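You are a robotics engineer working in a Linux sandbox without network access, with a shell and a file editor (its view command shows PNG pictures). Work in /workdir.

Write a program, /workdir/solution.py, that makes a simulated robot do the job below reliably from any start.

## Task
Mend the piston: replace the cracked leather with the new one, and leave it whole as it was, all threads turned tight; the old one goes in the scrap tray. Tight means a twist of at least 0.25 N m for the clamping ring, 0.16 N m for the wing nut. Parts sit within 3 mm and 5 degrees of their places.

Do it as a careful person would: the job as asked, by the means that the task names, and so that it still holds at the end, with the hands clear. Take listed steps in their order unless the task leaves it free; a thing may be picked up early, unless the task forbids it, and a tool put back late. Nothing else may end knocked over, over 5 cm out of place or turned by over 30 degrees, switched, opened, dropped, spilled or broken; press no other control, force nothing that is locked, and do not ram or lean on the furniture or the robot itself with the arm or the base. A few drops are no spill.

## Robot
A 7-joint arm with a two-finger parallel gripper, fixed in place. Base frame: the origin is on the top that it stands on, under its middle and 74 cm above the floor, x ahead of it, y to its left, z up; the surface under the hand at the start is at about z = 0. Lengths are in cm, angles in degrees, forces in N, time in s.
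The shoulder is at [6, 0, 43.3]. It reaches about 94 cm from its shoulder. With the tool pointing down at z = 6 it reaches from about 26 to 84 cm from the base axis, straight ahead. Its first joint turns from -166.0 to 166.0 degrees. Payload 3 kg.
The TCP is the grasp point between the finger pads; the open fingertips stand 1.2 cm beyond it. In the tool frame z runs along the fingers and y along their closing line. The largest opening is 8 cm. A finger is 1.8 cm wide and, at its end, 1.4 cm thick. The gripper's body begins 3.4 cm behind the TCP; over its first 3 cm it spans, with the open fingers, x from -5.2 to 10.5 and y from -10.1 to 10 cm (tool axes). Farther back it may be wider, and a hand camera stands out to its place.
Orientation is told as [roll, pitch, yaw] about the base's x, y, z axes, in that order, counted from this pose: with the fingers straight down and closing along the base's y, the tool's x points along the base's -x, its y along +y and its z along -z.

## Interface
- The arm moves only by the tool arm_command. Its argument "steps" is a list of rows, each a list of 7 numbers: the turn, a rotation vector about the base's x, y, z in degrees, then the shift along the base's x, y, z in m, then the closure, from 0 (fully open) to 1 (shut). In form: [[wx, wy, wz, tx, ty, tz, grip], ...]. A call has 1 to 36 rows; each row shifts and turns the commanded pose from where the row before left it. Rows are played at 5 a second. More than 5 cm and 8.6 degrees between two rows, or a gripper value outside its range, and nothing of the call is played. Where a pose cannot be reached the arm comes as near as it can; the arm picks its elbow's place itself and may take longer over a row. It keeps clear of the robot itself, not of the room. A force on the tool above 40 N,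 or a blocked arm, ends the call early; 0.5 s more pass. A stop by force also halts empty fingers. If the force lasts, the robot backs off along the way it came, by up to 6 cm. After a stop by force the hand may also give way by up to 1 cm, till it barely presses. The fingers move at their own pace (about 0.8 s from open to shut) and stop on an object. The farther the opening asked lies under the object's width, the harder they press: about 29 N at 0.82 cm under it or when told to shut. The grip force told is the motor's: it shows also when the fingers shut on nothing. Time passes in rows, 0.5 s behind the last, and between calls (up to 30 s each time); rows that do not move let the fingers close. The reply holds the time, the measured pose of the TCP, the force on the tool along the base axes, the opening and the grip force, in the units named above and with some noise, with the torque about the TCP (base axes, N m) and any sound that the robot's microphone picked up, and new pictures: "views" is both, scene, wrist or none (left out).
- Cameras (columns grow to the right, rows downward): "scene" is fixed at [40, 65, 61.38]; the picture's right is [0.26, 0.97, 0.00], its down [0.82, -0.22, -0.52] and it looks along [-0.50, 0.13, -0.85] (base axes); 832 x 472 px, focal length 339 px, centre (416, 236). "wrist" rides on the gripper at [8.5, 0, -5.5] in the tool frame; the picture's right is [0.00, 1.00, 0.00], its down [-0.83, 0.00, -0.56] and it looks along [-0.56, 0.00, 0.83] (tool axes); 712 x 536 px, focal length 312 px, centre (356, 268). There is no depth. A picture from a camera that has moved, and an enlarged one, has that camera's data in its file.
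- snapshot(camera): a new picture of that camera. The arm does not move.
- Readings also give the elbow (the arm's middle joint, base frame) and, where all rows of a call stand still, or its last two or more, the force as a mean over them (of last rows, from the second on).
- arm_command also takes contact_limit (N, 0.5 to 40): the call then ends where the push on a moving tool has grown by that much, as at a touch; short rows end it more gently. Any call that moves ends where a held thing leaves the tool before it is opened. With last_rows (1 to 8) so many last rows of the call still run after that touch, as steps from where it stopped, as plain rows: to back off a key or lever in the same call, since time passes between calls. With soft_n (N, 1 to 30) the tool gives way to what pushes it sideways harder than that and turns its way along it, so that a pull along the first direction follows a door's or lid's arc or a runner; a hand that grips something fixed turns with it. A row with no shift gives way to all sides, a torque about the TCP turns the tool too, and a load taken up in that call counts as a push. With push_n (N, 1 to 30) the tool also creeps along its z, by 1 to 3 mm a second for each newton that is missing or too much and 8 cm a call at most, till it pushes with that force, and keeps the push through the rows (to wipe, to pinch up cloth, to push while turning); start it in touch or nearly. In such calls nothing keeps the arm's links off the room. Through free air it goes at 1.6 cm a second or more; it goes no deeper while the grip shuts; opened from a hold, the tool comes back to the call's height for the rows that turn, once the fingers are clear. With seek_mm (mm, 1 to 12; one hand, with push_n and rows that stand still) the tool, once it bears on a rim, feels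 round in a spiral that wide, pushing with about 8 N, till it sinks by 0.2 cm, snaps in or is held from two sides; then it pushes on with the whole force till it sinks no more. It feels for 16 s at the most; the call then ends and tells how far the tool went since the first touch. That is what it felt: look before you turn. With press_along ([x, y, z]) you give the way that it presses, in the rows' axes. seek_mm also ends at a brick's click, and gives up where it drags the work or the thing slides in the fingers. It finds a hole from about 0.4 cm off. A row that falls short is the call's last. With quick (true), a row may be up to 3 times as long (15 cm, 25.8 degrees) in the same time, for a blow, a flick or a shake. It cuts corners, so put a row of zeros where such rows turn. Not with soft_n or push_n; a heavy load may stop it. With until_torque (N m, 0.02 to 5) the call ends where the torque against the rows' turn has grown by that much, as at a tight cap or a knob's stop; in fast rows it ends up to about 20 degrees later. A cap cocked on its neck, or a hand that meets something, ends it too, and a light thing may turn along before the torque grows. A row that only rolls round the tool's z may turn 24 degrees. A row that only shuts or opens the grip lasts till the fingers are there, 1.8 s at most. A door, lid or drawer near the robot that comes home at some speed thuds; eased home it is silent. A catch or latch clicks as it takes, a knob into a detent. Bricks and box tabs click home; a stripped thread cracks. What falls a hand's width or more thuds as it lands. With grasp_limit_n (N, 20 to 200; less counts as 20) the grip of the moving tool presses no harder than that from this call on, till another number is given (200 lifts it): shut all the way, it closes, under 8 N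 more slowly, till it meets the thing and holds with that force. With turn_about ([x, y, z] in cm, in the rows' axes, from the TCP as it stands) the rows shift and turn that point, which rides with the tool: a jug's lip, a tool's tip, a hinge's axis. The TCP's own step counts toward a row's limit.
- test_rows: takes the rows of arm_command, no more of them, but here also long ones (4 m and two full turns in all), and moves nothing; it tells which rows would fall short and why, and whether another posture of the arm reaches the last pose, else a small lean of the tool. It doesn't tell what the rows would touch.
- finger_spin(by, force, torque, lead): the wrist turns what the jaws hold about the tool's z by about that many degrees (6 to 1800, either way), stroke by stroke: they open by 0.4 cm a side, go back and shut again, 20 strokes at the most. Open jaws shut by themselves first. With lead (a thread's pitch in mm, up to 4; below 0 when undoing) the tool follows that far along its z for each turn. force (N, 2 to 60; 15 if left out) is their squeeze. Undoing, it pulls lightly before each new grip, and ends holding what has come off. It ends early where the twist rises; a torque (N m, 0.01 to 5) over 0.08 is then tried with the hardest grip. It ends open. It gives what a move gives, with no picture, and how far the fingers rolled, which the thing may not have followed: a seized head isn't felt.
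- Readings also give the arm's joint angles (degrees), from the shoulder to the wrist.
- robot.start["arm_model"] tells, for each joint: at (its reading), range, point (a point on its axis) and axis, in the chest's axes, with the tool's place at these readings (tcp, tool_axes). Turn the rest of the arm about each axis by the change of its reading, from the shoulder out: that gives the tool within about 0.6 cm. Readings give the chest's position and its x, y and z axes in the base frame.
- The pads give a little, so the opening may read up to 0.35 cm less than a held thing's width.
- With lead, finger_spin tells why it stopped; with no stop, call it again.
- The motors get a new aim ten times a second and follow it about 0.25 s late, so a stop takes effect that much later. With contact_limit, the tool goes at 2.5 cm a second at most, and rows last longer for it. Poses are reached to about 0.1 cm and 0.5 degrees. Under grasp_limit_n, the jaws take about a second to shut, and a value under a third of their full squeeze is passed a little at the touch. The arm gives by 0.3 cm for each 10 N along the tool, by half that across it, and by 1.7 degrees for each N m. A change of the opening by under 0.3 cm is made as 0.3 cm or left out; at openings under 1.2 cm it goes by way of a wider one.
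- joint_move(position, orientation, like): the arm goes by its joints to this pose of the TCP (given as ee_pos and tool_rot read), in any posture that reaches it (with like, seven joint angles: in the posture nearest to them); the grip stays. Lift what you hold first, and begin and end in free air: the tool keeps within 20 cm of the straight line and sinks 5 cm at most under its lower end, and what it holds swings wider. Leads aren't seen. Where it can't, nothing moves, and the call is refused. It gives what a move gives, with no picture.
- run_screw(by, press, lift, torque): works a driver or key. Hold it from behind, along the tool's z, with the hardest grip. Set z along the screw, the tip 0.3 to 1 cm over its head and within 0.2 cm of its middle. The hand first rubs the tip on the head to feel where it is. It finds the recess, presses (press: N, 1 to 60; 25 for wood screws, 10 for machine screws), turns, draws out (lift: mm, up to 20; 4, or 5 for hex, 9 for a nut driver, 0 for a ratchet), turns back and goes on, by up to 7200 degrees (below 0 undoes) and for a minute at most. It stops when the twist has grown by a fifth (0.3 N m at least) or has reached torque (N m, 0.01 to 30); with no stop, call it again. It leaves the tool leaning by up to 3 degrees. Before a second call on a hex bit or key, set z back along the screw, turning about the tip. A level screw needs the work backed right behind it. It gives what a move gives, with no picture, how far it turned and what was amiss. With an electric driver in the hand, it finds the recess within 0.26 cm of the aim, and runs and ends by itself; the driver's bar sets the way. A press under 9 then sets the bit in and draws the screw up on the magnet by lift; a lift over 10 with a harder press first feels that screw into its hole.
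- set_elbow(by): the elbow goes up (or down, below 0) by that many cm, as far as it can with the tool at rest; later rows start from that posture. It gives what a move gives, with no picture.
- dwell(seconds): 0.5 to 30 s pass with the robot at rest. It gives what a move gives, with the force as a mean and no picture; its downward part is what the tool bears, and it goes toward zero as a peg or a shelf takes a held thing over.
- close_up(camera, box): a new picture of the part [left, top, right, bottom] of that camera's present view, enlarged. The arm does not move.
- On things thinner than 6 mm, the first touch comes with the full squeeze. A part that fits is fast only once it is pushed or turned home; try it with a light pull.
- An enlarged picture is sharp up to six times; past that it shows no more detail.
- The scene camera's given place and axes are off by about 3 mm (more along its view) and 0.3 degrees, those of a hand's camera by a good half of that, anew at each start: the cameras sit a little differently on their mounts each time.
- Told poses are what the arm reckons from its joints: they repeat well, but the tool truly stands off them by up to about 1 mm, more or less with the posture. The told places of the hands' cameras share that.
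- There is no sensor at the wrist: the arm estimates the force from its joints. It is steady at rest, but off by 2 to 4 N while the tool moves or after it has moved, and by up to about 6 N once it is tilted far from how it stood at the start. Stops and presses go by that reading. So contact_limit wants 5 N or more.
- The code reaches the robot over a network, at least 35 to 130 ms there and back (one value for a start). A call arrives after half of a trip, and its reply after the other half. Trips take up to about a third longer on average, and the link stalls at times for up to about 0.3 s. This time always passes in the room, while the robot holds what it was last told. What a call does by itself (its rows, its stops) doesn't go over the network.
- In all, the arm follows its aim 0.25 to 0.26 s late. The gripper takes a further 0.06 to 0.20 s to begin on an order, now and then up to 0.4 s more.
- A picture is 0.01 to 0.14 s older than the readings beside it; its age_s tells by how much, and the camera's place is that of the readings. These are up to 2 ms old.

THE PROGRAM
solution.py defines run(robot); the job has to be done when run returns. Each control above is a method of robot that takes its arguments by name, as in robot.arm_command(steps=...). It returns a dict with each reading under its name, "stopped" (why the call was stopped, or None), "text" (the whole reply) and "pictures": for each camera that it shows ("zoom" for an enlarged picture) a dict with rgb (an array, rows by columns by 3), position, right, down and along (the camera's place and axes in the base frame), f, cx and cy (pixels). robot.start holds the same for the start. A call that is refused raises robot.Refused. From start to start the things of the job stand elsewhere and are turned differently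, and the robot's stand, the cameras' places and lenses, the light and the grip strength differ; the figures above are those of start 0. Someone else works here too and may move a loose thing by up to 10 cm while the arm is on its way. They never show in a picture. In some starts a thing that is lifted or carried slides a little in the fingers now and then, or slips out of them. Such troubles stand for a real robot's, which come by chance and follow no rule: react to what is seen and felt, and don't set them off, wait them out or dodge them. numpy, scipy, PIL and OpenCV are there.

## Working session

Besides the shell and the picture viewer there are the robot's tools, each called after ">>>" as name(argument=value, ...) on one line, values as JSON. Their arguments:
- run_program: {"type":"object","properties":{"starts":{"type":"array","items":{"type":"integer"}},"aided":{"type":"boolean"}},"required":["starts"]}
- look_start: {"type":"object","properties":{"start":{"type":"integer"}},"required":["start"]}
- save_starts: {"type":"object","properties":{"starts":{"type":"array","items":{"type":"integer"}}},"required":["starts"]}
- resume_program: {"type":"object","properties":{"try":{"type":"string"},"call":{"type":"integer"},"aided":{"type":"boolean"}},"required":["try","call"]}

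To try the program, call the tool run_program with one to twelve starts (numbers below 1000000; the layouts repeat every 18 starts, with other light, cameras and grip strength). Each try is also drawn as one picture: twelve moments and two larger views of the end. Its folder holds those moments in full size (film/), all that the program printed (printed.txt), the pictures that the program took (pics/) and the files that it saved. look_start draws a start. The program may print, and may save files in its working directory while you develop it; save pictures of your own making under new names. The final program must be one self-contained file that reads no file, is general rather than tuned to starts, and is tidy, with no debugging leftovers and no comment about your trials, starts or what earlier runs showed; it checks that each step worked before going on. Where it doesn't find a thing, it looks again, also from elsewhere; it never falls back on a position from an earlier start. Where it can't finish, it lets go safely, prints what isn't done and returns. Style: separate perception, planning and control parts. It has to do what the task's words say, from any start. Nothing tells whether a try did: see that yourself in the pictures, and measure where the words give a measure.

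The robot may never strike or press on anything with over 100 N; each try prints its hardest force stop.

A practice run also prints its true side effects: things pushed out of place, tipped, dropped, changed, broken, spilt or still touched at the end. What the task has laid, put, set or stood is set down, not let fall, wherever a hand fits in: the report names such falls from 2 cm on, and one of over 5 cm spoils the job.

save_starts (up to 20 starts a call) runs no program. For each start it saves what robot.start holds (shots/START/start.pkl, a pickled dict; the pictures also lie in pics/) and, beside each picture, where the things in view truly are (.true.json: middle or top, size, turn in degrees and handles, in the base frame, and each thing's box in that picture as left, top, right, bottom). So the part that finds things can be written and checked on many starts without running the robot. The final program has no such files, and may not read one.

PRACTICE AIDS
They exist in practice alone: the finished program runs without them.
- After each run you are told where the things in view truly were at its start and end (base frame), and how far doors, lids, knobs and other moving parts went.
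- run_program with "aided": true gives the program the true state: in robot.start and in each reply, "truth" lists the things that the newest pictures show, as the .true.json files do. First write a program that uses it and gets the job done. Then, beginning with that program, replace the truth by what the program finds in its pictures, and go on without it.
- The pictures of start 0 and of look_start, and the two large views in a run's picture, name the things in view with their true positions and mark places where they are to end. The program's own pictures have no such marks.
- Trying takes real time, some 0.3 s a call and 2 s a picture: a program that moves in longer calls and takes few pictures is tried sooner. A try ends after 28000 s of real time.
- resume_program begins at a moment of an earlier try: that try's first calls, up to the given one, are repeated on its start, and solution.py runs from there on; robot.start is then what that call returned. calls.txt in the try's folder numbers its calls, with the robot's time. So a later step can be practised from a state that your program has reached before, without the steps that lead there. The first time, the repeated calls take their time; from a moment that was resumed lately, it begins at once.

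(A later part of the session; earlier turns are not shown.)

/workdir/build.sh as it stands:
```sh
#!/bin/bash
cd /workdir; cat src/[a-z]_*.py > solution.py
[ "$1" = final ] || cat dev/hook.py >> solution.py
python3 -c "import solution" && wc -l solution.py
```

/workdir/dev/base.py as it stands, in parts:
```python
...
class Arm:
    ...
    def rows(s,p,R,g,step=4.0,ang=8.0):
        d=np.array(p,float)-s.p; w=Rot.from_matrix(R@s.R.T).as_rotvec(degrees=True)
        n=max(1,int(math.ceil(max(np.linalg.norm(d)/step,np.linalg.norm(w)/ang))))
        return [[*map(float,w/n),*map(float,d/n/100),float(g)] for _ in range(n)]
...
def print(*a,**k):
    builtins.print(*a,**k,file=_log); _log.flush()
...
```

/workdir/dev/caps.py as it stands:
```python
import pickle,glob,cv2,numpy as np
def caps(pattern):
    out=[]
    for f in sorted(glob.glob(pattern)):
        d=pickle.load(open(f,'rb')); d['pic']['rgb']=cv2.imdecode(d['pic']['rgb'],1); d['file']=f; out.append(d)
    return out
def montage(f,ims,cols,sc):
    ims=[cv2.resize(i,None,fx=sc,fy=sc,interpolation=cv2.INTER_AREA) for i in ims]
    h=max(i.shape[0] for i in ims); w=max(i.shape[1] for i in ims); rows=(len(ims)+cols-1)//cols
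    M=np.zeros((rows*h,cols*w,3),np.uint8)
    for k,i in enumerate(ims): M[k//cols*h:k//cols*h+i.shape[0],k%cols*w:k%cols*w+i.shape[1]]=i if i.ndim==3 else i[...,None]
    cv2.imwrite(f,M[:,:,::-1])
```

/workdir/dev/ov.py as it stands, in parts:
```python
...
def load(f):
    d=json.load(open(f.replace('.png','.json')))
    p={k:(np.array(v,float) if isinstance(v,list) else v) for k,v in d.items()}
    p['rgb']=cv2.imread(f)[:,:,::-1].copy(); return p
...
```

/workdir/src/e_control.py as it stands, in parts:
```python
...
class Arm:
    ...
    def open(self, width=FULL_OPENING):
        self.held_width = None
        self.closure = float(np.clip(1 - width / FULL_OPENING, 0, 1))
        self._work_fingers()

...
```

```bash
cd /workdir; cat src/e_control.py; cat dev/hook.py
```

```text
# ----------------------------------------------------------------------------------------------
# Control
# ----------------------------------------------------------------------------------------------

class Setback(Exception):
    """A step went wrong in a way that allows another attempt."""


class Slipped(Setback):
    """The held part has left the fingers."""


class Arm:
    """Moves the tool and the fingers, and keeps track of the pose that the robot has been told."""

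    def __init__(self, robot, kinematics):
        self.robot, self.reading = robot, robot.start
        self.closure = float(np.clip(1 - self.opening / FULL_OPENING, 0, 1))
        self.held_width = None
        self._aim_at_tool(kinematics.bearing(self.tool.position) - self.reading["joint angles"][6])

    @property
    def tool(self):
        axes = Rotation.from_euler("xyz", self.reading["tool_rot"], degrees=True).as_matrix() @ FINGERS_DOWN
        return Pose(np.array(self.reading["ee_pos"], float), axes)

    @property
    def opening(self):
        return self.reading["gripper_width"]

    @property
    def twist(self):
        """The twist about the vertical with which the work resists being screwed down."""
        return self.reading["moment"][2]

    def stance(self, point=TCP):
        return Stance(self.aim.outward(point), self.heading, self.tilt)

    def _aim_at_tool(self, near_heading):
        self.aim = self.tool
        _, closing, fingers = self.aim.axes.T
        heading = math.degrees(math.atan2(-closing[0], closing[1]))
        self.heading = heading + 360 * round((near_heading - heading) / 360)
        self.tilt = math.degrees(math.atan2(-fingers @ direction(heading), -fingers[2]))

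    def _play(self, rows, **options):
        self.reading = self.robot.arm_command(steps=[[*map(float, row), self.closure] for row in rows], **options)
        return self.reading["stopped"]

    def _check_hold(self, stop):
        if self.held_width and ("left the tool" in (stop or "") or self.opening < 0.6 * self.held_width):
            self.held_width = None
            raise Slipped("the part slipped from the fingers")

    def move(self, goal, point=TCP, step=3.0, rate=8.0, **options):
        """Goes straight to a stance, by so many cm and degrees a row. Tells why it stopped early, if it did."""
        start, origin = self.stance(point), self.aim
        angle = math.hypot(goal.heading - start.heading, goal.tilt - start.tilt)
        length = np.linalg.norm(goal.position - start.position)
        count = max(math.ceil(max(length / step, angle / rate)), 1)
        tools = [origin] + [start.toward(goal, share).tool(point) for share in np.linspace(0, 1, count + 1)]
        rows = [(*Rotation.from_matrix(b.axes @ a.axes.T).as_rotvec(degrees=True), *(b.position - a.position) / 100)
                for a, b in zip(tools, tools[1:])]
        stop = None
        while rows and not stop:
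            stop, rows = self._play(rows[:36], **options), rows[36:]
        if not stop:
            self.aim, self.heading, self.tilt = tools[-1], goal.heading, goal.tilt
        elif "line" in stop and angle < 0.5:
            way = (goal.position - start.position) / length
            self.aim = Pose(origin.position + way * ((self.tool.position - origin.position) @ way), tools[-1].axes)
        else:
            self._aim_at_tool((start.heading + goal.heading) / 2)
        self._check_hold(stop)
        return stop

    def move_freely(self, goal, point=TCP, **options):
        """A move through free air, which also corrects what is known of the commanded pose."""
        stop = self.move(goal, point, **options)
        if stop:
            raise Setback(f"the arm was held up: {stop}")
        tool = self.tool
        miss = np.r_[tool.position - self.aim.position,
                     Rotation.from_matrix(tool.axes @ self.aim.axes.T).as_rotvec(degrees=True)]
        self.aim = self.aim.nudged(0.5 * miss)

    def lower(self, z, point=TCP, step=0.25):
        """Goes down until it touches or the point is at that height. Tells the point's height then."""
        self.move(self.stance(point).at(z), point, step=step, contact_limit=5)
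        return self.tool.outward(point)[2]

    def rise(self, height):
        """Goes up, and stops where something holds it back."""
        if self.move(self.stance().raised(height), step=0.5, contact_limit=12):
            raise Setback("something held the hand back as it rose")

    def feel_for_hole(self):
        stop = self._play([(0,) * 6] * 3, push_n=6, seek_mm=3, press_along=[0, 0, -1])
        self._aim_at_tool(self.heading)
        self._check_hold(stop)

    def open(self, width=FULL_OPENING):
        self.held_width = None
        self.closure = float(np.clip(1 - width / FULL_OPENING, 0, 1))
        self._work_fingers()

    def grip(self, width):
        """Shuts the fingers. Tells whether they hold something of that width."""
        self.closure = 1.0
        self._work_fingers()
        self.held_width = self.opening if abs(self.opening - width) < 0.35 else None
        return self.held_width is not None

    def _work_fingers(self):
        if self._play([(0,) * 6]):
            self._aim_at_tool(self.heading)

    def comes_up(self):
        """Pulls lightly at what is gripped. Tells whether it is free; if not, the pull is let off again."""
        start, height = self.stance(), self.tool.position[2]
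        self.move(start.raised(0.4))
        if self.tool.position[2] - height > 0.22:
            return True
        self.move(start)
        return False


class Eye:
    """Takes pictures with the hand camera."""

    def __init__(self, robot, arm):
        self.robot, self.arm = robot, arm
        self.mount = np.zeros(6)
        self.first = Picture(robot.start["pictures"]["wrist"], arm.tool, arm.opening, self.mount)
        self.wood = self.first.wood

    def _picture(self, shot):
        return Picture(shot, self.arm.tool, self.arm.opening, self.mount, self.wood)

    def wide(self):
        picture = self._picture(self.robot.snapshot(camera="wrist")["pictures"]["wrist"])
        self.wood = picture.wood
        return picture

    def close(self, point, radius):
        """An enlarged picture of what lies within the radius of a point."""
        frame = np.array(self.first.colour.shape[1::-1])
        seen_from_first = self.first.tool.outward(self.arm.tool.inward(point))
        half = frame / 2 * np.clip(2 * radius * self.first.scale(seen_from_first) / frame[1], 1 / 6, 1)
        centre = np.clip(self.first.project(seen_from_first), half, frame - half)
        box = [int(side) for side in (*(centre - half), *(centre + half))]
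        return self._picture(self.robot.close_up(camera="wrist", box=box)["pictures"]["zoom"])



# ---- development hook
import pickle as _pk, time as _time, traceback as _tb
_log=open('log.txt','w'); _T={}; _S=dict(n=0,call=0,job=None,shot=None)
def _p(*a): print(*a,file=_log); _log.flush()
def _r(x,n=2): return np.round(np.array(x,float),n).tolist()
def _tr(name):
    t=_T.get(name)
    return '' if not t or 'centre' not in t else f"{t['centre']} yaw {t.get('yaw')} tilt {t.get('tilt')}"
class _Proxy:
    def __init__(s,r): s.r=r; s.start=r.start; s.Refused=r.Refused; s._truth(r.start)
    def _truth(s,rep):
        job=_S['job']
        for t in rep.get('truth',[]):
            o=_T.get(t['name']); c=lambda t:np.array(t.get('centre',t.get('top')),float)
            busy=job and job.arm.closure==1 and np.linalg.norm(c(t)-job.arm.tool.position)<25 and t['name']==_S.get('part')
            if o and not busy and np.linalg.norm(c(o)-c(t))>0.6: _p('  !!MOVED',t['name'],c(o),'->',c(t),'tilt',t.get('tilt'))
            _T[t['name']]=t
    def __getattr__(s,name):
        def f(**kw):
            rep=getattr(s.r,name)(**kw); _S['call']+=1; s._truth(rep)
            if 'ee_pos' in rep and name!='snapshot':
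                import sys
                fr=sys._getframe(1); st=[]
                while fr and len(st)<4:
                    if fr.f_code.co_name not in ('_play','g','move','_work_fingers','attempt','run','_run'): st.append(fr.f_code.co_name)
                    fr=fr.f_back
                x=''; t=_T.get(_S.get('part'))
                if t and 'centre' in t and kw.get('steps') and kw['steps'][0][6]==1:
                    R=Rotation.from_euler('xyz',rep['tool_rot'],degrees=True).as_matrix()@FINGERS_DOWN
                    x=f"held {_r(R.T@(np.array(t['centre'])-rep['ee_pos']))} z{t['centre'][2]} y{t['yaw']} t{t['tilt']}"
                snd=[l for l in rep['text'].split('\n') if 'sound' in l or 'heard' in l]
                _p(_S['call'],'<'.join(st[:3]),'t',rep['t'],rep['ee_pos'],rep['tool_rot'],'F',rep['contact_force'],'Mz',rep['moment'][2],'w',rep['gripper_width'],x,(rep['stopped'] or '')[8:70],*snd)
            else: _S['shot']=rep['pictures'].get('zoom') or rep['pictures'].get('wrist')
            return rep
        return f
_pinit=Picture.__init__
def _init(s,shot,tool,opening,mount,wood=None):
    _pinit(s,shot,tool,opening,mount,wood); s._src=(shot,opening,wood); s._truth=dict(_T); s._call=_S['call']
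Picture.__init__=_init
def _wrap(name):
    fn=globals()[name]
    def g(picture,*a):
        t0=_time.process_time(); out=fn(picture,*a); pose,q=out[:2]
        nm='scrap tray' if name=='locate_tray' else next((p.name for p in (NUT,WEIGHT,RUBBER,RING,OLD_LEATHER,NEW_LEATHER) if hasattr(a[0],'faces') and p.shape.bodies==a[0].bodies and p.shape.faces==a[0].faces[:len(p.shape.faces)]),'piston')
        t=picture._truth.get(nm); e=''
        if t and 'centre' in t and nm!='scrap tray':
            e=f"err {_r(pose.outward(UP*t['size'][2]/2)-t['centre'])} true tilt {t['tilt']} yaw {t['yaw']}"
        _p(f'  SEE {name} {nm} q {q:.2f} at {_r(pose.position)} yaw {pose.yaw:.0f} lean {pose.lean:.1f} {e} pic {picture._call} {_time.process_time()-t0:.1f}s')
        shot=dict(picture._src[0]); shot['rgb']=cv2.imencode('.png',shot['rgb'])[1]
        job=_S['job']
        _pk.dump(dict(tag=name,name=nm,pic=shot,tool=(picture.tool.position,picture.tool.axes),opening=picture._src[1],wood=picture._src[2],mount=picture.mount,truth=picture._truth,
                      found=(pose.position,pose.axes,q),piston=None if job.piston is None else job.piston.position,args=[(x.position,x.axes) if isinstance(x,Pose) else x for x in a if not isinstance(x,Shape)]),
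                 open(f"cap_{picture._call:03d}_{name}_{nm.split()[-1] if 'leather' not in nm else nm.split()[0]}.pkl",'wb'))
        return out
    globals()[name]=g
for _n in [n for n in list(globals()) if n.startswith('locate')]: _wrap(_n)
_jinit=Job.__init__
def _ji(s,robot): _jinit(s,robot); _S['job']=s
Job.__init__=_ji
_att=Job.attempt
def _attempt(s,step,arguments):
    def g(*a):
        _S['part']=a[0].name if a else None; _p('STEP',step.__name__,_S['part'])
        return step(*a)
    _att(s,g,arguments)
    if not arguments and s.piston: _p('  piston',_r(s.piston.position),round(s.piston.yaw,1),'mount',_r(s.eye.mount),'lean',s.lean_heading)
Job.attempt=_attempt
_sinit=Setback.__init__
def _si(s,*a):
    _sinit(s,*a); _p('  !!SETBACK',*a,_tr(_S.get('part'))); print('setback',_S['call'],*a)
Setback.__init__=_si
_run=run
def run(robot):
    try: _run(_Proxy(robot))
    except Exception: _p(_tb.format_exc()); print(_tb.format_exc()[-900:])
```

```bash
cd /workdir; cat src/f_job.py
```

```text
# ----------------------------------------------------------------------------------------------
# The job
# ----------------------------------------------------------------------------------------------

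@dataclass(frozen=True)
class Thread:
    pitch: float
    entry: float        # height of the part's underside where the thread takes
    arc: float          # turn of one stroke
    rate: float         # degrees a row while it runs freely
    twist: float        # what it is tightened to: the twist asked, and a margin for the reading

    @property
    def lead(self):
        return self.pitch * self.arc / 360


@dataclass(frozen=True, eq=False)
class Part:
    name: str
    shape: Shape
    seat: float         # height of its underside on the finished piston
    width: float        # opening of the fingers that hold it
    grip: float         # height of the TCP over its underside
    tilt: float = 0.0   # a tilted hand lets the rod pass in front of the palm
    setback: float = 0.0
    thread: Thread = None
    lowest: float = 0.0  # below this height it is gripped higher up, clear of what is round it

    @property
    def point(self):
        """The middle of its underside in the tool's frame, when it is held."""
        return np.array([-self.setback, 0.0, -self.grip]) @ tool_axes(0.0, self.tilt)

    @property
    def rest(self):
        """The height down to which it slides on the rod without being turned."""
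        return self.thread.entry if self.thread else self.seat

    @property
    def clear_width(self):
        return min(2 * self.shape.radius + 1.7, FULL_OPENING)


NUT = Part("wing nut", NUT_SHAPE, 11.8, 1.95, 1.4, thread=Thread(0.15, 12.7, 180.0, 22.5, 0.45))
WEIGHT = Part("valve weight", WEIGHT_SHAPE, 9.7, 4.0, 1.4)
RUBBER = Part("valve rubber", RUBBER_SHAPE, 9.2, 5.3, 1.25)
RING = Part("clamping ring", RING_SHAPE, 6.4, 4.85, 2.3, 40.0, 0.1, Thread(0.2, 7.2, 90.0, 8.2, 0.5), lowest=7.2)
OLD_LEATHER = Part("cracked leather", OLD_LEATHER_SHAPE, 6.0, 5.65, 1.8, 40.0, 0.3)
NEW_LEATHER = replace(OLD_LEATHER, name="new leather", shape=NEW_LEATHER_SHAPE)

ROD_TOP = 13.4
OVER_ROD = ROD_TOP + 0.8
OVERVIEW = 38.0
SURE = 0.6      # the least quality of a sighting that is believed
DOUBT = 0.25    # how far a height that is seen may be off
ATTEMPTS = 6


class Job:
    """The steps of the repair. Each starts from what it sees, so it can be tried again."""

    def __init__(self, robot):
        self.kinematics = Kinematics(robot.start)
        self.arm = Arm(robot, self.kinematics)
        self.eye = Eye(robot, self.arm)
        self.planner = Planner(self.kinematics)
        self.piston = self.tray = self.carried = self.lean_heading = None
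        self.lying = {}

    def steps(self):
        steps = [("find the piston, the tray and the new leather", self.look_over, ())]
        steps += [(f"take off the {part.name}", self.take_off, (part,)) for part in (NUT, WEIGHT, RUBBER, RING)]
        steps += [("put the cracked leather in the scrap tray", self.scrap, (OLD_LEATHER,))]
        steps += [(f"fit the {part.name}", self.fit, (part,)) for part in (NEW_LEATHER, RING, RUBBER, WEIGHT, NUT)]
        return steps + [("clear the hand", self.withdraw, ())]

    def attempt(self, step, arguments):
        trouble = None
        for _ in range(ATTEMPTS):
            try:
                if trouble:
                    self.free_hand()
                return step(*arguments)
            except Setback as setback:
                trouble = setback
        raise Unfinished(str(trouble))

    # Moving about

    def travel(self, goal, point=TCP):
        load = self.carried.shape.radius if self.carried else 0.0
        for stance in self.planner.way(self.arm.stance(point), goal, point, self.arm.opening, load):
            here = self.arm.stance(point)
            if stance is goal or np.linalg.norm(stance.position - here.position) > 0.5:
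                self.arm.move_freely(stance, point)

    def rise_clear(self, z):
        height = z - self.arm.stance().position[2]
        if height > 0:
            self.arm.rise(height)

    def near_rod(self):
        return self.piston is not None and apart(self.arm.tool.position, self.piston.position) < 6

    def free_hand(self):
        """Sets down what is carried, lets go of anything else and lifts the hand off it."""
        part = self.carried if self.arm.held_width else None
        self.carried = part
        if part:
            self.rise_clear(part.grip + (OVER_ROD if self.near_rod() else 4.0))
            self.park(part)
        else:
            self.arm.open(FULL_OPENING if self.near_rod() else min(self.arm.opening + 1.0, FULL_OPENING))
            self.rise_clear(17.0 if self.near_rod() else 7.0)

    def withdraw(self):
        self.rise_clear(17.0)
        self.arm.move_freely(self.arm.stance().at(30.0))

    # Looking

    def view(self, place, z=OVERVIEW):
        """A wide picture from above a place, or from as near to it as the arm comes with ease."""
        bearing = self.kinematics.bearing(place)
        reach = np.clip(apart(place, self.kinematics.shoulder), 36.0, 66.0)
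        self.travel(Stance(at_height(self.kinematics.shoulder + reach * direction(bearing), z), bearing, 20.0))
        return self.eye.wide()

    def viewpoints(self, piston):
        ahead = Pose.upright(piston, self.kinematics.bearing(piston))
        return ahead.outward(np.array([(2.0, 0, 0), (8, 18, 0), (22, 0, 0), (2, -20, 0)]))

    def views(self, first=None):
        """Pictures from above the place where a thing was, then from all round the piston."""
        if first is not None:
            yield self.view(first, 26.0)
        for place in self.viewpoints(self.piston.position):
            yield self.view(place)

    def find_piston(self):
        scan = (self.view(self.kinematics.shoulder + 42 * direction(bearing)) for bearing in (20, 65, -25, -70, 110))
        for picture in itertools.chain([self.eye.first], scan):
            pose, quality = locate(picture, PISTON, picture.on_plane(picture.centre * (1, 0.75), 0.0), 50)
            if quality > SURE:
                picture = self.view(self.viewpoints(pose.position)[0])
                pose, quality = locate(picture, PISTON, pose.position, 6)
                if quality > SURE:
                    return pose, picture
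        raise Setback("the piston is not to be seen")

    def find_tray(self, pictures):
        for picture in pictures:
            tray, quality = locate_tray(picture, picture.on_plane(picture.centre, 0.0), 36)
            if quality > 0.55:
                self.tray = tray
                self.planner.note_tray(tray)
                return
        raise Setback("the scrap tray is not to be seen")

    def find(self, part, pictures):
        for picture in pictures:
            pose, quality = locate(picture, part.shape.surrounded(WOOD), picture.on_plane(picture.centre, 0.0), 30)
            if quality > SURE:
                return self.note(part, pose)
        raise Setback(f"the {part.name} is not to be seen")

    def note(self, part, pose):
        self.lying[part] = pose
        self.planner.note(part.name, pose.position, part.shape.radius, part.shape.height)

    def look_over(self):
        self.piston, picture = self.find_piston()
        self.planner.note_piston(self.piston.position)
        pictures = [picture] + [self.view(place) for place in self.viewpoints(self.piston.position)[1:]]
        self.planner.survey = Survey(pictures, self.piston.position)
        self.find_tray(itertools.chain(pictures, self.views()))
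        self.find(NEW_LEATHER, itertools.chain(pictures, self.views()))
        self.lean_heading = self.planner.tilted_stroke(self.on_axis(RING.lowest), RING.tilt, RING.point,
                                                       RING.thread.arc + 40) + 20
        self.measure_piston()

    def measure_piston(self):
        """Finds the piston's axis, the way its wings stand, and how the camera sits on the hand."""
        def picture_from(z, heading, tilt):
            self.travel(Stance(self.on_axis(z), heading, tilt))
            return self.eye.close(self.on_axis(10.7), 4.8)

        pictures = [picture_from(18.0, self.lean_heading, RING.tilt)]
        self.piston, quality = locate(pictures[0], STACK, self.piston.position, 1.5)
        if quality < SURE:
            raise Setback("the piston does not look as it should")
        start = self.planner.half_turn(self.piston.position, self.piston.yaw)
        pictures += [picture_from(z, start + turned, 0.0) for z, turned in ((16.5, 180), (18.0, 90), (16.5, 0))]
        self.arm.lower(13.4, step=0.5)
        pictures.append(self.eye.close(self.on_axis(11.5), 4.0))
        self.rise_clear(16.5)
        self.piston, self.eye.mount = calibrate(pictures, self.piston)

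    def on_axis(self, z):
        return self.piston.position + z * UP

    def height_on_rod(self, part):
        """The height at which the part is seen on the piston's rod; None if it is not there."""
        self.travel(Stance(self.on_axis(17.5), self.arm.heading if self.near_rod() else self.lean_heading, 0.0))
        picture = self.eye.close(self.on_axis((part.seat + ROD_TOP) / 2 + 0.5), 5.0)
        pose, quality = locate_on_rod(picture, part.shape, self.piston.position,
                                      np.arange(part.seat - 0.3, ROD_TOP + 0.1, 0.06))
        if quality < SURE:
            return None
        if part.shape.winged:
            self.piston = Pose.upright(self.piston.position, pose.yaw)
        return pose.position[2] - self.piston.position[2]

    def held_point(self, part):
        """Where the middle of the carried part's underside is in the tool's frame, and how far the part leans."""
        expected = Pose.upright(self.arm.tool.outward(part.point), self.arm.heading)
        picture = self.eye.close(expected.outward(part.shape.middle), part.shape.radius + 1.2)
        pose, quality = locate_held(picture, part.shape, expected)
        return (self.arm.tool.inward(pose.position), pose.lean) if quality > 0.5 else (part.point, 0.0)

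    # Taking parts off the piston and putting them on

    def stroke_stance(self, part, z, screwing_on):
        """The stance in which the hand takes hold of a part that is on the rod at that height."""
        if part.tilt:
            heading = self.lean_heading - (part.thread.arc / 2 if part.thread else 0.0)
        else:
            heading = self.planner.half_turn(self.piston.position, self.piston.yaw)
        if screwing_on and part.thread:
            heading += part.thread.arc
        return Stance(self.on_axis(max(z, part.lowest)), heading, part.tilt)

    def take_hold(self, part, stance):
        self.arm.open(part.clear_width)
        self.travel(stance.at(OVER_ROD + 0.6), part.point)
        if self.arm.lower(stance.position[2], part.point, step=0.5) > stance.position[2] + 0.3:
            raise Setback(f"the hand met something on its way to the {part.name}")
        self.arm.move_freely(stance, part.point)
        self.close_on(part)

    def close_on(self, part):
        if not self.arm.grip(part.width):
            raise Setback(f"the fingers did not get hold of the {part.name}")

    def regrip(self, part, z, heading):
        self.arm.open(part.clear_width)
        self.arm.move_freely(Stance(self.on_axis(max(z, part.lowest)), heading, part.tilt), part.point,
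                             rate=part.thread.rate)
        self.close_on(part)

    def screw(self, part, angle, press=0.0, **options):
        """Turns the gripped part along its thread; a positive angle undoes it."""
        stance = self.arm.stance(part.point).raised(part.thread.pitch * angle / 360 - press)
        return self.arm.move(replace(stance, heading=stance.heading + angle), part.point,
                             rate=part.thread.rate, **options)

    def lift_off(self, part, z):
        self.take_hold(part, self.stroke_stance(part, z, False))
        if part.thread:
            self.unscrew(part, z)
        self.carried = part
        self.rise_clear(OVER_ROD + part.grip + 0.4)

    def unscrew(self, part, z):
        thread, start = part.thread, self.arm.heading
        if z > thread.entry - DOUBT and self.arm.comes_up():
            return
        while z < thread.entry + 2 * DOUBT:
            if self.screw(part, thread.arc):
                raise Setback(f"the {part.name} does not turn")
            z += thread.lead
            if z > thread.entry - DOUBT and self.arm.comes_up():
                return
            self.regrip(part, min(z, thread.entry), start)
        raise Setback(f"the {part.name} does not come off")

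    def slide_on(self, part):
        """Brings the carried part down the rod as far as it goes without turning."""
        rest = self.on_axis(part.rest)
        stance = self.stroke_stance(part, OVER_ROD + 0.4, True)
        self.travel(stance, part.point)
        for _ in range(2):
            point, lean = self.held_point(part)
            if lean > 5 or np.linalg.norm(point - part.point) > 0.7:
                raise Setback(f"the {part.name} sits badly in the fingers")
            self.arm.move_freely(stance.at(OVER_ROD), point)
            for _ in range(4):
                if self.arm.lower(rest[2] - 0.8, point) < rest[2] + 0.3:
                    return
                self.arm.feel_for_hole()
            self.rise_clear(OVER_ROD + part.grip + 0.4)
            self.arm.move_freely(stance, part.point)
        raise Setback(f"the {part.name} does not go over the rod")

    def screw_down(self, part, z):
        """Turns the gripped part down its thread until it is tight; it is at this height or above."""
        thread, start = part.thread, self.arm.heading
        for stroke in range(math.ceil((z - part.seat + 3 * DOUBT) / thread.lead)):
            free_run = np.clip(360 * (z - part.seat) / thread.pitch - 40, 0, thread.arc)
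            if free_run:
                self.screw(part, -free_run, 0.0 if stroke else 0.1, until_torque=0.7)
            if self.tighten(part, start - thread.arc):
                return
            if not stroke and self.arm.comes_up():
                self.carried = part
                raise Setback(f"the {part.name} has not taken its thread")
            z -= thread.lead
            self.regrip(part, max(z, part.seat), start)
        raise Setback(f"the {part.name} does not come tight")

    def tighten(self, part, end):
        """Turns on in small steps, at most to this heading. Tells whether the part came tight.

        The reading drifts as the arm moves, so the twist is taken as what it falls by on letting go.
        """
        slack = None
        while self.arm.heading > end + 0.5:
            easy = slack is not None and self.arm.twist - slack < 0.12
            self.screw(part, -min(8.0 if easy else 3.0, self.arm.heading - end))
            twist = self.arm.twist
            if slack is not None and twist - slack < 0.33:
                slack = min(slack, twist)
                continue
            self.arm.open(self.arm.opening + 1.0)
            slack = self.arm.twist
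            if twist - slack > part.thread.twist:
                return True
            self.close_on(part)
        return False

    # Parts on the table

    def table_stance(self, part, pose):
        headings = self.planner.headings(pose.position, 7.5)
        if part.shape.winged:
            headings = [yaw for yaw in pose.yaw + span(360, 180) if headings[0] - 10 <= yaw <= headings[-1] + 10]
        stances = [Stance(pose.position, heading, part.tilt) for heading in headings]
        return self.planner.choose(stances, part.point, part.clear_width, (part.name,),
                                   0.002 * np.abs(np.array(headings) - self.lean_heading))

    def park(self, part):
        for place in self.planner.parking_places(self.piston.position)[:60:4]:
            stance = self.table_stance(part, Pose.upright(place, self.piston.yaw))
            if stance:
                break
        else:
            raise Unfinished(f"there is no room to put down the {part.name}")
        self.travel(stance.raised(4.0), part.point)
        point, _ = self.held_point(part)
        if self.arm.lower(-1.0, point, step=0.3) > 0.8:
            self.planner.note(f"something at {place.round()}", place, 4.0, 3.0)
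            raise Setback(f"something is in the way of the {part.name}")
        self.note(part, Pose.upright(at_height(self.arm.tool.outward(point), 0), stance.heading))
        self.release()
        self.arm.rise(4.0)

    def release(self, by=1.2):
        self.carried = None
        self.arm.open(min(self.arm.opening + by, FULL_OPENING))

    def pick_up(self, part):
        for _ in range(4):
            if part not in self.lying:
                self.find(part, self.views())
            stance = self.table_stance(part, self.lying[part])
            if not stance:
                raise Setback(f"the hand cannot get at the {part.name}")
            self.arm.open(part.clear_width)
            self.travel(stance.raised(4.0), part.point)
            picture = self.eye.close(stance.position + part.shape.middle, part.shape.radius + 2.0)
            pose, quality = locate(picture, part.shape, stance.position, 1.5)
            turned = (pose.yaw - stance.heading + 90) % 180 - 90 if part.shape.winged else 0.0
            if quality > SURE:
                self.note(part, pose)
                if abs(turned) < 15:
                    break
            else:
                self.find(part, self.views(self.lying.pop(part).position))
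        else:
            raise Setback(f"the {part.name} is never where it was seen")
        self.arm.move_freely(Stance(pose.position + 3.0 * UP, stance.heading + turned, part.tilt), part.point)
        if self.arm.lower(0.6, part.point, step=0.5) > 0.9 or self.arm.lower(0.0, part.point, step=0.2) > 0.25:
            raise Setback(f"the hand met something on its way to the {part.name}")
        self.close_on(part)
        self.carried = part
        self.planner.forget(part.name)
        del self.lying[part]
        self.arm.rise(3.5)

    def tray_stance(self, part):
        """A stance for laying the part in the tray; the hand is tilted less, to clear the tray's rim."""
        places = self.tray.outward(grid(span(2.4, 1.2), span(1.4, 1.4), [TRAY_FLOOR + 0.6]).reshape(-1, 3))
        stances = [Stance(place, heading, tilt) for place in places for tilt in (18.0, 24.0, 30.0)
                   for heading in self.planner.headings(place, 12)]
        costs = np.array([0.12 * apart(stance.position, self.tray.position) + 0.02 * (part.tilt - stance.tilt)
                          + 0.001 * abs(stance.heading - self.lean_heading) for stance in stances])
        stance = self.planner.choose(stances, part.point, part.width + 0.7, (), costs, enough=1.0)
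        if not stance:
            raise Setback("the hand cannot get at the scrap tray")
        return stance

    def lay_in_tray(self, part):
        stance = self.tray_stance(part)
        self.travel(replace(stance, position=stance.position + 9 * direction(stance.heading) + 15 * UP), part.point)
        self.find_tray(itertools.chain([self.eye.wide()], self.views(self.tray.position)))
        stance = self.tray_stance(part)
        self.travel(stance.raised(3.5), part.point)
        if self.arm.lower(-0.8, part.point, step=0.3) > stance.position[2] + 1.1:
            raise Setback("the hand met something over the scrap tray")
        self.release(0.6)
        self.arm.rise(5.0)

    def in_tray(self, part):
        self.find_tray(self.views(self.tray.position))
        picture = self.eye.close(self.tray.position, 10.0)
        pose, quality = locate(picture, part.shape, at_height(self.tray.position, TRAY_FLOOR), 4.5)
        return quality > SURE and (np.abs(self.tray.inward(pose.position)[:2]) < TRAY_HALF - 2.5).all()

    # The steps

    def take_off(self, part):
        z = self.height_on_rod(part)
        if z:
            self.lift_off(part, z)
            self.park(part)
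        elif part not in self.lying:
            self.find(part, self.views())

    def scrap(self, part):
        z = self.height_on_rod(part)
        if z:
            self.lift_off(part, z)
        elif self.in_tray(part):
            return
        else:
            self.pick_up(part)
        self.lay_in_tray(part)
        if not self.in_tray(part):
            raise Setback(f"the {part.name} is not in the tray")

    def fit(self, part):
        z = None if part in self.lying else self.height_on_rod(part)
        if z and z < part.rest + DOUBT:
            if part.thread:
                self.take_hold(part, self.stroke_stance(part, z, True))
                self.screw_down(part, z - DOUBT / 2)
        else:
            if z:
                self.lift_off(part, z)
            else:
                self.pick_up(part)
            self.slide_on(part)
            self.carried = None
            if part.thread:
                self.screw_down(part, part.rest)
        self.arm.open(part.clear_width)
        self.rise_clear(17.5)
        z = self.height_on_rod(part)
        if not z or z > part.seat + DOUBT:
            raise Setback(f"the {part.name} is not on its seat")


def run(robot):
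    job = Job(robot)
    steps = job.steps()
    for index, (_, step, arguments) in enumerate(steps):
        try:
            job.attempt(step, arguments)
        except (Unfinished, robot.Refused) as trouble:
            print(f"Stopped because {trouble}. Not done: " + "; ".join(name for name, _, _ in steps[index:]) + ".")
            with contextlib.suppress(Setback, Unfinished, robot.Refused):
                job.free_hand()
            return
    print("The piston has its new leather, and the cracked one is in the scrap tray.")
```

```bash
cd /workdir; ls -d runs/023*; d=$(ls -d runs/023* | grep -E '_(s|start)?0*10(_|$)' | head -1); echo $d; ls runs | tail -20
```

```text
runs/023_start0
runs/023_start10
runs/023_start11
runs/023_start12
runs/023_start13
runs/023_start3
runs/023_start4
runs/023_start5
runs/023_start6
runs/023_start7
runs/023_start8
runs/023_start9
runs/023_start10
018_start8
018_start9
019_start1
020_start1
020_start2
020_start3
021_start3
022_start1
023_start0
023_start10
023_start11
023_start12
023_start13
023_start3
023_start4
023_start5
023_start6
023_start7
023_start8
023_start9
```

```bash
cd /workdir; ls runs/023_start10 | grep -v cap_; tail -22 runs/023_start10/log.txt | cut -c1-260; echo; tail -16 runs/023_start7/log.txt | cut -c1-260; cat runs/023_start10/printed.txt | tail; sed -n '274,279p' runs/023_start10/calls.txt | cut -c1-600
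```

```text
calls.txt
film
film.png
log.txt
pics
printed.txt
solution.py
256 move_freely<travel<slide_on t 472.2 [53.47, 29.52, 23.71] [0.1, 40.0, 87.6] F [1.0, 0.8, -0.3] Mz -0.05 w 5.58 held [-0.26, 0.05, 0.97] z22.8 y-144.0 t0 
257 move_freely<travel<slide_on t 475.0 [42.42, 23.11, 23.75] [-0.4, 39.9, 13.5] F [2.2, 3.5, 1.2] Mz 0.16 w 5.58 held [-0.28, -0.0, 1.01] z22.8 y143.0 t0 
258 move_freely<travel<slide_on t 476.3 [42.38, 23.13, 16.36] [0.2, 39.9, 13.9] F [-1.6, 1.4, 2.7] Mz 0.46 w 5.58 held [-0.23, -0.01, 1.06] z15.4 y143.0 t0 
  SEE locate_held new leather q 0.80 at [41.94, 23.06, 14.59] yaw 14 lean 0.5 err [0.03, 0.06, 0.04] true tilt 0 yaw 143.0 pic 259 0.3s
260 move_freely<slide_on<fit t 477.6 [42.55, 23.11, 15.99] [0.2, 39.9, 13.9] F [-0.2, 2.4, 0.4] Mz 0.45 w 5.58 held [-0.22, -0.0, 0.98] z15.1 y143.0 t0 
261 lower<slide_on<fit t 485.5 [42.52, 23.11, 7.81] [-0.2, 40.0, 13.3] F [0.7, -0.2, 3.0] Mz 0.07 w 5.58 held [-0.25, -0.01, 0.98] z6.9 y142.0 t0 in row 36: the force on the tool changed by as much as was ask
262 open<fit<_attempt t 486.5 [42.52, 23.11, 7.8] [-0.2, 40.0, 13.3] F [0.8, -0.2, 2.5] Mz 0.08 w 7.49  
263 rise<rise_clear<fit t 491.2 [42.52, 23.08, 17.37] [-0.2, 39.9, 13.3] F [-0.8, -0.5, -1.7] Mz -0.17 w 7.49  
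264 move_freely<travel<height_on_rod t 493.1 [42.11, 23.07, 17.45] [-0.1, -0.1, 13.2] F [0.3, 1.8, 1.0] Mz 0.06 w 7.49  
  SEE locate_on_rod new leather q 0.77 at [42.09, 23.05, 6.01] yaw 0 lean 0.0 err [-0.01, 0.05, -0.04] true tilt 0 yaw 142.0 pic 265 0.0s
STEP fit clamping ring
266 open<pick_up<fit t 494.1 [42.09, 23.08, 17.43] [-0.2, -0.1, 13.3] F [0.1, 1.8, 0.6] Mz 0.06 w 6.59  
267 move_freely<travel<pick_up t 499.2 [34.39, 9.79, 17.86] [-0.2, 40.1, 157.2] F [0.2, 2.4, 0.5] Mz -0.03 w 6.59  
268 move_freely<travel<pick_up t 500.9 [34.34, 9.65, 6.26] [0.2, 40.2, 157.2] F [-1.9, 3.2, 0.7] Mz 0.03 w 6.59  
  SEE locate clamping ring q 0.85 at [34.56, 9.73, 0.0] yaw 0 lean 0.0 err [0.06, 0.13, 0.0] true tilt 0 yaw 177.0 pic 269 0.0s
270 move_freely<pick_up<fit t 501.9 [34.38, 9.76, 5.28] [0.3, 40.1, 157.4] F [0.2, 2.4, 2.0] Mz 0.08 w 6.59  
271 lower<pick_up<fit t 503.7 [34.42, 9.73, 2.91] [-0.3, 40.0, 157.0] F [-1.2, 1.3, 1.5] Mz 0.31 w 6.59  
272 lower<pick_up<fit t 505.2 [34.43, 9.73, 2.27] [-0.3, 40.0, 157.0] F [-1.5, 2.7, 1.6] Mz 0.15 w 6.59  
273 grip<close_on<pick_up t 506.9 [34.43, 9.72, 2.27] [-0.1, 39.9, 157.1] F [-1.4, 2.9, 1.5] Mz 0.12 w 4.86 held [-0.43, -0.05, 0.77] z1.4 y177.0 t0 
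274 rise<pick_up<fit t 509.2 [34.46, 9.73, 5.83] [-0.2, 39.9, 157.1] F [-1.1, 3.4, -3.5] Mz -0.18 w 4.86 held [-0.42, -0.02, 0.73] z5.0 y177.0 t0 
275 move_freely<travel<slide_on t 511.8 [34.35, 9.77, 20.33] [0.1, 39.8, 157.4] F [0.0, 2.3, -3.6] Mz -0.14 w 4.86 held [-0.4, 0.01, 0.74] z19.5 y177.0 t0 
276 move_freely<travel<slide_on t 513.8 [37.05, 14.35, 20.29] [-0.4, 39.8, 122.8] F [-1.7, 0.9, -3.0] Mz 0.08 w 4.86 held [-0.45, 0.04, 0.78] z19.4 y143.0 t0 

225 move_freely<travel<height_on_rod t 435.9 [52.05, 12.95, 21.95] [-0.1, 0.2, -8.3] F [-1.1, 1.7, 2.2] Mz -0.07 w 5.97  
226 move_freely<travel<height_on_rod t 437.1 [52.01, 12.81, 17.44] [0.1, -0.3, -8.7] F [-2.0, 1.1, 0.8] Mz -0.01 w 5.97  
  SEE locate_on_rod cracked leather q 0.73 at [52.01, 12.9, 5.91] yaw 0 lean 0.0 err [0.01, -0.1, -0.14] true tilt 0 yaw -4.0 pic 227 0.0s
228 open<take_hold<lift_off t 438.5 [51.99, 12.82, 17.48] [0.1, -0.3, -8.7] F [-1.5, 1.5, 0.5] Mz -0.04 w 7.49  
229 move_freely<travel<take_hold t 440.3 [52.31, 12.89, 17.73] [0.3, 40.1, -8.1] F [-0.4, 4.1, 1.3] Mz 0.12 w 7.49  
230 move_freely<travel<take_hold t 441.4 [52.36, 12.87, 16.64] [0.3, 40.1, -8.2] F [0.4, 4.1, 0.4] Mz 0.22 w 7.49  
231 lower<take_hold<lift_off t 445.8 [52.35, 12.84, 7.81] [-0.2, 40.0, -8.8] F [-0.9, 0.4, 1.4] Mz 0.04 w 7.49  
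232 move_freely<take_hold<lift_off t 446.8 [52.32, 12.84, 7.77] [-0.2, 40.0, -8.8] F [-0.9, 0.8, 1.2] Mz 0.09 w 7.49  
233 grip<close_on<take_hold t 448.3 [52.33, 12.84, 7.78] [-0.2, 40.0, -8.8] F [-1.0, 1.0, 1.4] Mz 0.1 w 5.66 held [-0.31, 0.01, 0.89] z6.9 y-4.0 t0 
234 rise<rise_clear<lift_off t 452.7 [52.28, 12.76, 16.38] [-0.2, 40.0, -8.8] F [-0.9, 3.9, 1.5] Mz 0.01 w 5.66 held [-0.27, -0.02, 0.92] z15.5 y-4.0 t0 
235 move_freely<travel<lay_in_tray t 454.6 [52.23, 12.81, 23.85] [-0.2, 40.0, -8.8] F [0.2, 2.4, -0.2] Mz 0.03 w 5.66 held [-0.35, 0.04, 0.95] z22.9 y-4.0 t0 
236 move_freely<travel<lay_in_tray t 460.7 [73.1, 19.52, 23.85] [0.0, 29.9, -164.8] F [-1.8, 1.1, 0.8] Mz -0.19 w 5.66 held [-0.29, -0.02, 0.93] z22.9 y-160.0 t10 
237 move_freely<travel<lay_in_tray t 462.1 [73.03, 19.5, 17.84] [0.0, 29.9, -164.9] F [-0.9, 1.2, 1.8] Mz -0.05 w 5.66 held [-0.3, -0.05, 0.91] z16.9 y-160.0 t10 
  SEE locate_tray scrap tray q 0.94 at [81.34, 22.14, 0.0] yaw 162 lean 0.0  pic 238 0.2s
239 move_freely<travel<lay_in_tray t 467.2 [76.44, 20.5, 17.85] [0.0, 29.9, 69.3] F [0.6, 1.8, 1.1] Mz 0.09 w 5.66 held [-0.3, -0.03, 0.92] z16.9 y74.0 t10 
240 move_freely<travel<lay_in_tray t 468.0 [76.36, 20.5, 17.87] [-0.1, 29.9, 68.8] F [-0.4, 1.8, 1.0] Mz 0.18 w 5.66 held [-0.3, -0.01, 0.94] z16.9 y73.0 t10 
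Stopped because row 1 steps farther than a row can; nothing moved. Not done: fit the clamping ring; fit the valve rubber; fit the valve weight; fit the wing nut; clear the hand.
274 509.2 s arm_command
275 511.8 s arm_command
276 513.8 s arm_command
```

```bash
cd /workdir; cat dev/base.py | head -60; ls dev; grep -n "piston \[" runs/023_start10/log.txt runs/023_start7/log.txt; grep -n "slide_on t" runs/023_start10/log.txt | head
```

```text
import numpy as np, pickle, cv2, math
from scipy.spatial.transform import Rotation as Rot
R0=np.diag([-1.,1,-1])
def rmat(rpy): return Rot.from_euler('xyz',rpy,degrees=True).as_matrix()@R0
class Arm:
    def __init__(s,robot):
        s.r=robot; s.last=robot.start; s.sync(); s.g=0.0 if robot.start['gripper_width']>7.9 else 1.0
    def sync(s):
        s.p=np.array(s.last['ee_pos'],float); s.R=rmat(s.last['tool_rot'])
    def rows(s,p,R,g,step=4.0,ang=8.0):
        d=np.array(p,float)-s.p; w=Rot.from_matrix(R@s.R.T).as_rotvec(degrees=True)
        n=max(1,int(math.ceil(max(np.linalg.norm(d)/step,np.linalg.norm(w)/ang))))
        return [[*map(float,w/n),*map(float,d/n/100),float(g)] for _ in range(n)]
    def go(s,p=None,R=None,g=None,step=4.0,ang=8.0,hold=0,tag='',**kw):
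        p=s.p if p is None else np.array(p,float); R=s.R if R is None else R
        if g is not None: s.g=g
        rows=s.rows(p,R,s.g,step,ang)+[[0,0,0,0,0,0,s.g]]*hold
        while rows:
            s.last=s.r.arm_command(steps=rows[:36],**kw); rows=rows[36:]
            if s.last['stopped']: break
        if s.last['stopped']: s.sync()
        else: s.p=p.copy(); s.R=R
        s.show(tag)
        return s.last
    def show(s,tag=''):
        l=s.last
        print(tag,'t',l['t'],l['ee_pos'],l['tool_rot'],'F',l['contact_force'],'M',l['moment'],'w',l['gripper_width'],l['grasp_force'],'STOP' if l['stopped'] else '',l['stopped'] or '')
    def truth(s):
        return {t['name']:t for t in s.last.get('truth',[])} 
def Rz(a): return Rot.from_euler('z',a,degrees=True).as_matrix()
def tool(yaw=0,pitch=0): return Rz(yaw)@Rot.from_euler('y',pitch,degrees=True).as_matrix()@R0
CAM=np.array([8.5,0,-5.5]); ALONG=np.array([-0.5624,0,0.827])
def view(target,dist,yaw,elev):
    """tool pose whose camera looks at target from dist, heading yaw, elev degrees below horizontal"""
    R=tool(yaw,elev-55.8)
    c=np.array(target,float)-dist*(R@ALONG)
    return c-R@CAM,R
def project(pic,P):
    d=np.array(P,float)-pic['position']
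    z=d@pic['along']
    return np.stack([pic['cx']+pic['f']*(d@pic['right'])/z,pic['cy']+pic['f']*(d@pic['down'])/z],-1)
import builtins
_log=open('log.txt','w')
def print(*a,**k):
    builtins.print(*a,**k,file=_log); _log.flush()
def zoom(robot,a,P,r):
    R=rmat(a.last['tool_rot']); c=np.array(a.last['ee_pos'])+R@CAM
    pic=dict(position=c,along=R@ALONG,right=R@np.array([0,1.,0]),down=R@np.array([-0.827,0,-0.5624]),f=311.6,cx=356,cy=268)
    u,v=project(pic,P); h=r*311.6/((np.array(P)-c)@pic['along'])
    b=[int(max(0,u-h*1.33)),int(max(0,v-h)),int(min(712,u+h*1.33)),int(min(536,v+h))]
    return robot.close_up(camera='wrist',box=b)['pictures']['zoom']
def tr(a,*names):
    T=a.truth()
    for n in names:
        if n in T: print('     ',n,T[n]['centre'],'yaw',T[n]['yaw'],'tilt',T[n]['tilt'])
def turn(a,deg,dz=0,rate=20,hold=0,tag='turn',**kw):
    n=max(1,int(math.ceil(abs(deg)/rate)))
    rows=[[0,0,deg/n,0,0,dz/n/100,a.g]]*n+[[0,0,0,0,0,0,a.g]]*hold
    a.last=a.r.arm_command(steps=rows,**kw)
    if a.last['stopped']: a.sync()
aided.py
aided_head.py
base.py
c1.py
cap_head.py
caps.py
col.py
e1.py
e10.py
e11.py
e12.py
e13.py
e14.py
e15.py
e16.py
e17.py
e2.py
e3.py
e4.py
e5.py
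e6.py
e7.py
e8.py
e9.py
hook.py
lib.py
mont.py
ov.py
show.py
stat.py
t1.py
t2.py
t3.py
t4.py
runs/023_start10/log.txt:24:  piston [42.09, 23.05, -0.0] -0.1 mount [-0.09, 0.04, -0.03, 0.03, 0.01, 0.06] lean 13.596167821009644
runs/023_start7/log.txt:25:  piston [52.01, 12.9, -0.05] -0.5 mount [0.2, 0.19, 0.08, -0.03, -0.22, 0.28] lean -8.469652768956422
261:256 move_freely<travel<slide_on t 472.2 [53.47, 29.52, 23.71] [0.1, 40.0, 87.6] F [1.0, 0.8, -0.3] Mz -0.05 w 5.58 held [-0.26, 0.05, 0.97] z22.8 y-144.0 t0 
262:257 move_freely<travel<slide_on t 475.0 [42.42, 23.11, 23.75] [-0.4, 39.9, 13.5] F [2.2, 3.5, 1.2] Mz 0.16 w 5.58 held [-0.28, -0.0, 1.01] z22.8 y143.0 t0 
263:258 move_freely<travel<slide_on t 476.3 [42.38, 23.13, 16.36] [0.2, 39.9, 13.9] F [-1.6, 1.4, 2.7] Mz 0.46 w 5.58 held [-0.23, -0.01, 1.06] z15.4 y143.0 t0 
281:275 move_freely<travel<slide_on t 511.8 [34.35, 9.77, 20.33] [0.1, 39.8, 157.4] F [0.0, 2.3, -3.6] Mz -0.14 w 4.86 held [-0.4, 0.01, 0.74] z19.5 y177.0 t0 
282:276 move_freely<travel<slide_on t 513.8 [37.05, 14.35, 20.29] [-0.4, 39.8, 122.8] F [-1.7, 0.9, -3.0] Mz 0.08 w 4.86 held [-0.45, 0.04, 0.78] z19.4 y143.0 t0 
```

```bash
cd /workdir; cat > dev/e18.py <<'EOF'
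def run(robot):
    a=Arm(robot); a.g=1.0
    print(robot.start['joint angles'], robot.start['elbow'])
    p0=a.p.copy()
    n=13; rows=[]
    goal=np.array([42.2,23.1,20.3])
    for i in range(n):
        rows.append([0,0,(58.6-157.4)/n,*map(float,(goal-p0)/n/100),1.0])
    t=robot.test_rows(steps=rows); print(t['text'])
    r=robot.arm_command(steps=rows); print(r['text']); print({k:v for k,v in r.items() if k not in('text','pictures','truth')})
EOF
cat dev/base.py dev/e18.py > solution.py
```

```text
(no output)
```

>>> resume_program(try="023_start10", call=275)

```text
start 10: the program ran to its end; ended at 514 s after 2 calls; force stops 0; side effects: pist ring is still touched; picture: runs/024_start10/film.png
truly, at the start (base frame, cm): new leather middle [53.4, 29.1, 0.9], turned -144.0 degrees; valve rubber middle [42.0, 23.0, 9.4], turned 0.0 degrees; valve weight middle [42.0, 23.0, 10.4], turned 0.0 degrees; clamping ring middle [42.0, 23.0, 7.8], turned 0.0 degrees; wing nut middle [42.0, 23.0, 13.0], turned 0.0 degrees; cracked leather middle [42.0, 23.0, 6.9], turned 0.0 degrees; pist scrap top [69.4, 26.8, 0.4], turned 126.0 degrees; scrap tray middle [69.4, 26.8, 1.3], turned 126.0 degrees; leaflet middle [23.1, 48.4, 13.3], turned 10.0 degrees
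truly, at the end (base frame, cm): new leather middle [42.1, 23.0, 6.9], turned 142.0 degrees; valve rubber middle [58.5, 18.5, 0.3], turned 23.0 degrees; valve weight middle [45.0, 6.6, 0.8], turned 13.0 degrees; clamping ring middle [37.2, 14.2, 19.4], turned 143.0 degrees; wing nut middle [54.0, 11.1, 1.2], turned 180.0 degrees; cracked leather middle [69.4, 26.6, 1.3], turned 68.0 degrees; pist scrap top [69.4, 26.8, 0.4], turned 126.0 degrees; parts rest middle [15.0, 20.0, 1.1], turned 0.0 degrees; leaflet middle [23.1, 48.4, 13.3], turned 10.0 degrees; scrap tray middle [69.4, 26.8, 1.3], turned 126.0 degrees
```

```bash
cd /workdir; cat runs/024_start10/log.txt
```

```text
[128.4, 31.8, -94.3, 164.1, -129.7, 3.6, 11.2] [2.4, 17.7, 70.5]
would fall short: row 5, 6, 7, 8, 9, 10, 11, 12, 13 (row 5: joint 5, 6 at its end (1 is at the shoulder); short by 0.6 cm and 4.0 degrees; another posture of the arm reaches the last pose)
t: 513.6
ee_pos: [37.11, 14.31, 20.29]
tool_rot: [-0.6, 39.6, 122.5]
contact_force: [-2.1, 1.5, -2.0]
moment: [-0.1, -0.02, 0.09]
gripper_width: 4.86
grasp_force: 43.6
joint angles: [106.3, 53.2, -65.1, 132.1, -163.8, -32.6, 91.2]
elbow: [5.5, 28.4, 59.4]
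out of reach, approached as far as the arm can: row 5 (row 5: joint 5, 6 at its end (1 is at the shoulder); short by 0.6 cm and 4.0 degrees)
joints allow a turn about the tool's z of: [30.0, -300.0]
chest position: [0.01, 0.01, 43.29]
chest axes: [[1.0, 0.0, 0.0], [0.0, 1.0, 0.0], [0.0, 0.0, 1.0]]
{'stopped': None, 't': 513.6, 'ee_pos': [37.11, 14.31, 20.29], 'tool_rot': [-0.6, 39.6, 122.5], 'contact_force': [-2.1, 1.5, -2.0], 'moment': [-0.1, -0.02, 0.09], 'gripper_width': 4.86, 'grasp_force': 43.6, 'joint angles': [106.3, 53.2, -65.1, 132.1, -163.8, -32.6, 91.2], 'elbow': [5.5, 28.4, 59.4], 'out of reach, approached as far as the arm can': 'row 5 (row 5: joint 5, 6 at its end (1 is at the shoulder); short by 0.6 cm and 4.0 degrees)', "joints allow a turn about the tool's z of": [30.0, -300.0], 'chest position': [0.01, 0.01, 43.29], 'chest axes': [[1.0, 0.0, 0.0], [0.0, 1.0, 0.0], [0.0, 0.0, 1.0]]}
```

```bash
cd /workdir; ./build.sh; cat dev/lib.py; cat dev/stat.py; python3 - <<'EOF'
import pickle
s=pickle.load(open('shots/0/start.pkl','rb')); print(s['arm_model']['range'])
EOF
grep -h "SEE.*clamping ring" runs/023*/log.txt | awk '{print $2,$6}' | sort | awk '{a[$1]=a[$1]" "$2} END{for(k in a) print k,a[k]}'
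```

```text
1386 solution.py
import sys,glob; sys.path.insert(0,'/workdir/dev')
from caps import *
for _f in sorted(glob.glob('/workdir/src/[a-z]_*.py')): exec(compile(open(_f).read(),_f,'exec'))
np.set_printoptions(precision=3,suppress=True,linewidth=200)
def mk(d,mount=np.zeros(6),wood=None):
    r=d['reading']; tool=Pose(np.array(r['ee_pos'],float),Rotation.from_euler('xyz',r['tool_rot'],degrees=True).as_matrix()@FINGERS_DOWN)
    p=Picture(d['pic'],tool,r['gripper_width'],mount,wood); p.rgb=d['pic']['rgb']; return p
def draw(p,shape,pose,im=None):
    im=p.rgb.copy() if im is None else im
    pts,n=outline(p,shape,pose); px=p.project(pose.outward(pts)); sh=p.shows(px)
    for (u,v),s in zip(px,sh): cv2.circle(im,(int(round(u*8)),int(round(v*8))),12,(0,255,0) if s else (255,0,255),-1,cv2.LINE_AA,3)
    return im
import pickle
PARTS={p.name:p for p in (NUT,WEIGHT,RUBBER,RING,OLD_LEATHER,NEW_LEATHER)}
def hk(f):
    d=pickle.load(open(f,'rb')); d['pic']['rgb']=cv2.imdecode(d['pic']['rgb'],1)
    p=Picture(d['pic'],Pose(*d['tool']),d['opening'],d['mount'],d['wood']); p.rgb=d['pic']['rgb']; d['p']=p; d['f']=f
    d['pose']=Pose(*d['found'][:2]); d['q']=d['found'][2]
    d['shape']=PARTS[d['name']].shape if d['name'] in PARTS else STACK
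    return d
def sheet(ims,out,cols=3,w=520):
    ims=[cv2.resize(i,(w,int(w*536/712)),interpolation=cv2.INTER_AREA) for i in ims]
    while len(ims)%cols: ims.append(np.zeros_like(ims[0]))
    cv2.imwrite(out,np.vstack([np.hstack(ims[i:i+cols]) for i in range(0,len(ims),cols)])[:,:,::-1])
def lab(im,t):
    cv2.putText(im,t,(6,24),cv2.FONT_HERSHEY_SIMPLEX,0.75,(255,255,0),2); return im
import sys,re,glob,collections,numpy as np
D=collections.defaultdict(list)
for f in [f for g in sys.argv[1:] for f in sorted(glob.glob(g+'/log.txt'))]:
    for l in open(f):
        m=re.match(r'  SEE (\S+) (.*?) q (\S+) at (\[.*?\]).*?lean (\S+) (?:err (\[.*?\]))?',l)
        if m: D[(m[1],m[2])].append((float(m[3]),eval(m[6]) if m[6] else [0,0,0],float(m[5]),f.split('/')[1],l.split('pic ')[1].split()[0]))
for k,v in sorted(D.items()):
    q=np.array([x[0] for x in v]); e=np.abs(np.array([x[1] for x in v]))
    print(k,len(v),'q',np.percentile(q,[0,10,50,100]).round(2),'err max',e.max(0),'lean',max(x[2] for x in v))
    for x in v:
        if x[0]<0.63 or np.abs(x[1]).max()>0.33 or x[2]>2.5: print('      ',x)
[[-164.0, 164.0], [-99.0, 99.0], [-164.0, 164.0], [6.0, 174.0], [-164.0, 164.0], [-33.0, 179.0], [-209.0, 119.0]]
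locate  0.19 0.25 0.64 0.64 0.75 0.77 0.80 0.83 0.83 0.83 0.85 0.85 0.85 0.85 0.85 0.86 0.88
locate_on_rod  0.49 0.50 0.53 0.53 0.61 0.63 0.66 0.72 0.73 0.74 0.74 0.74 0.74 0.74 0.74 0.74 0.74 0.75 0.75 0.75 0.76 0.76 0.76 0.77
locate_held  0.55 0.61 0.62 0.63 0.63 0.64 0.65 0.65 0.66 0.66 0.68 0.69 0.72 0.73 0.73 0.74 0.75 0.75 0.77 0.79 0.80 0.81
```

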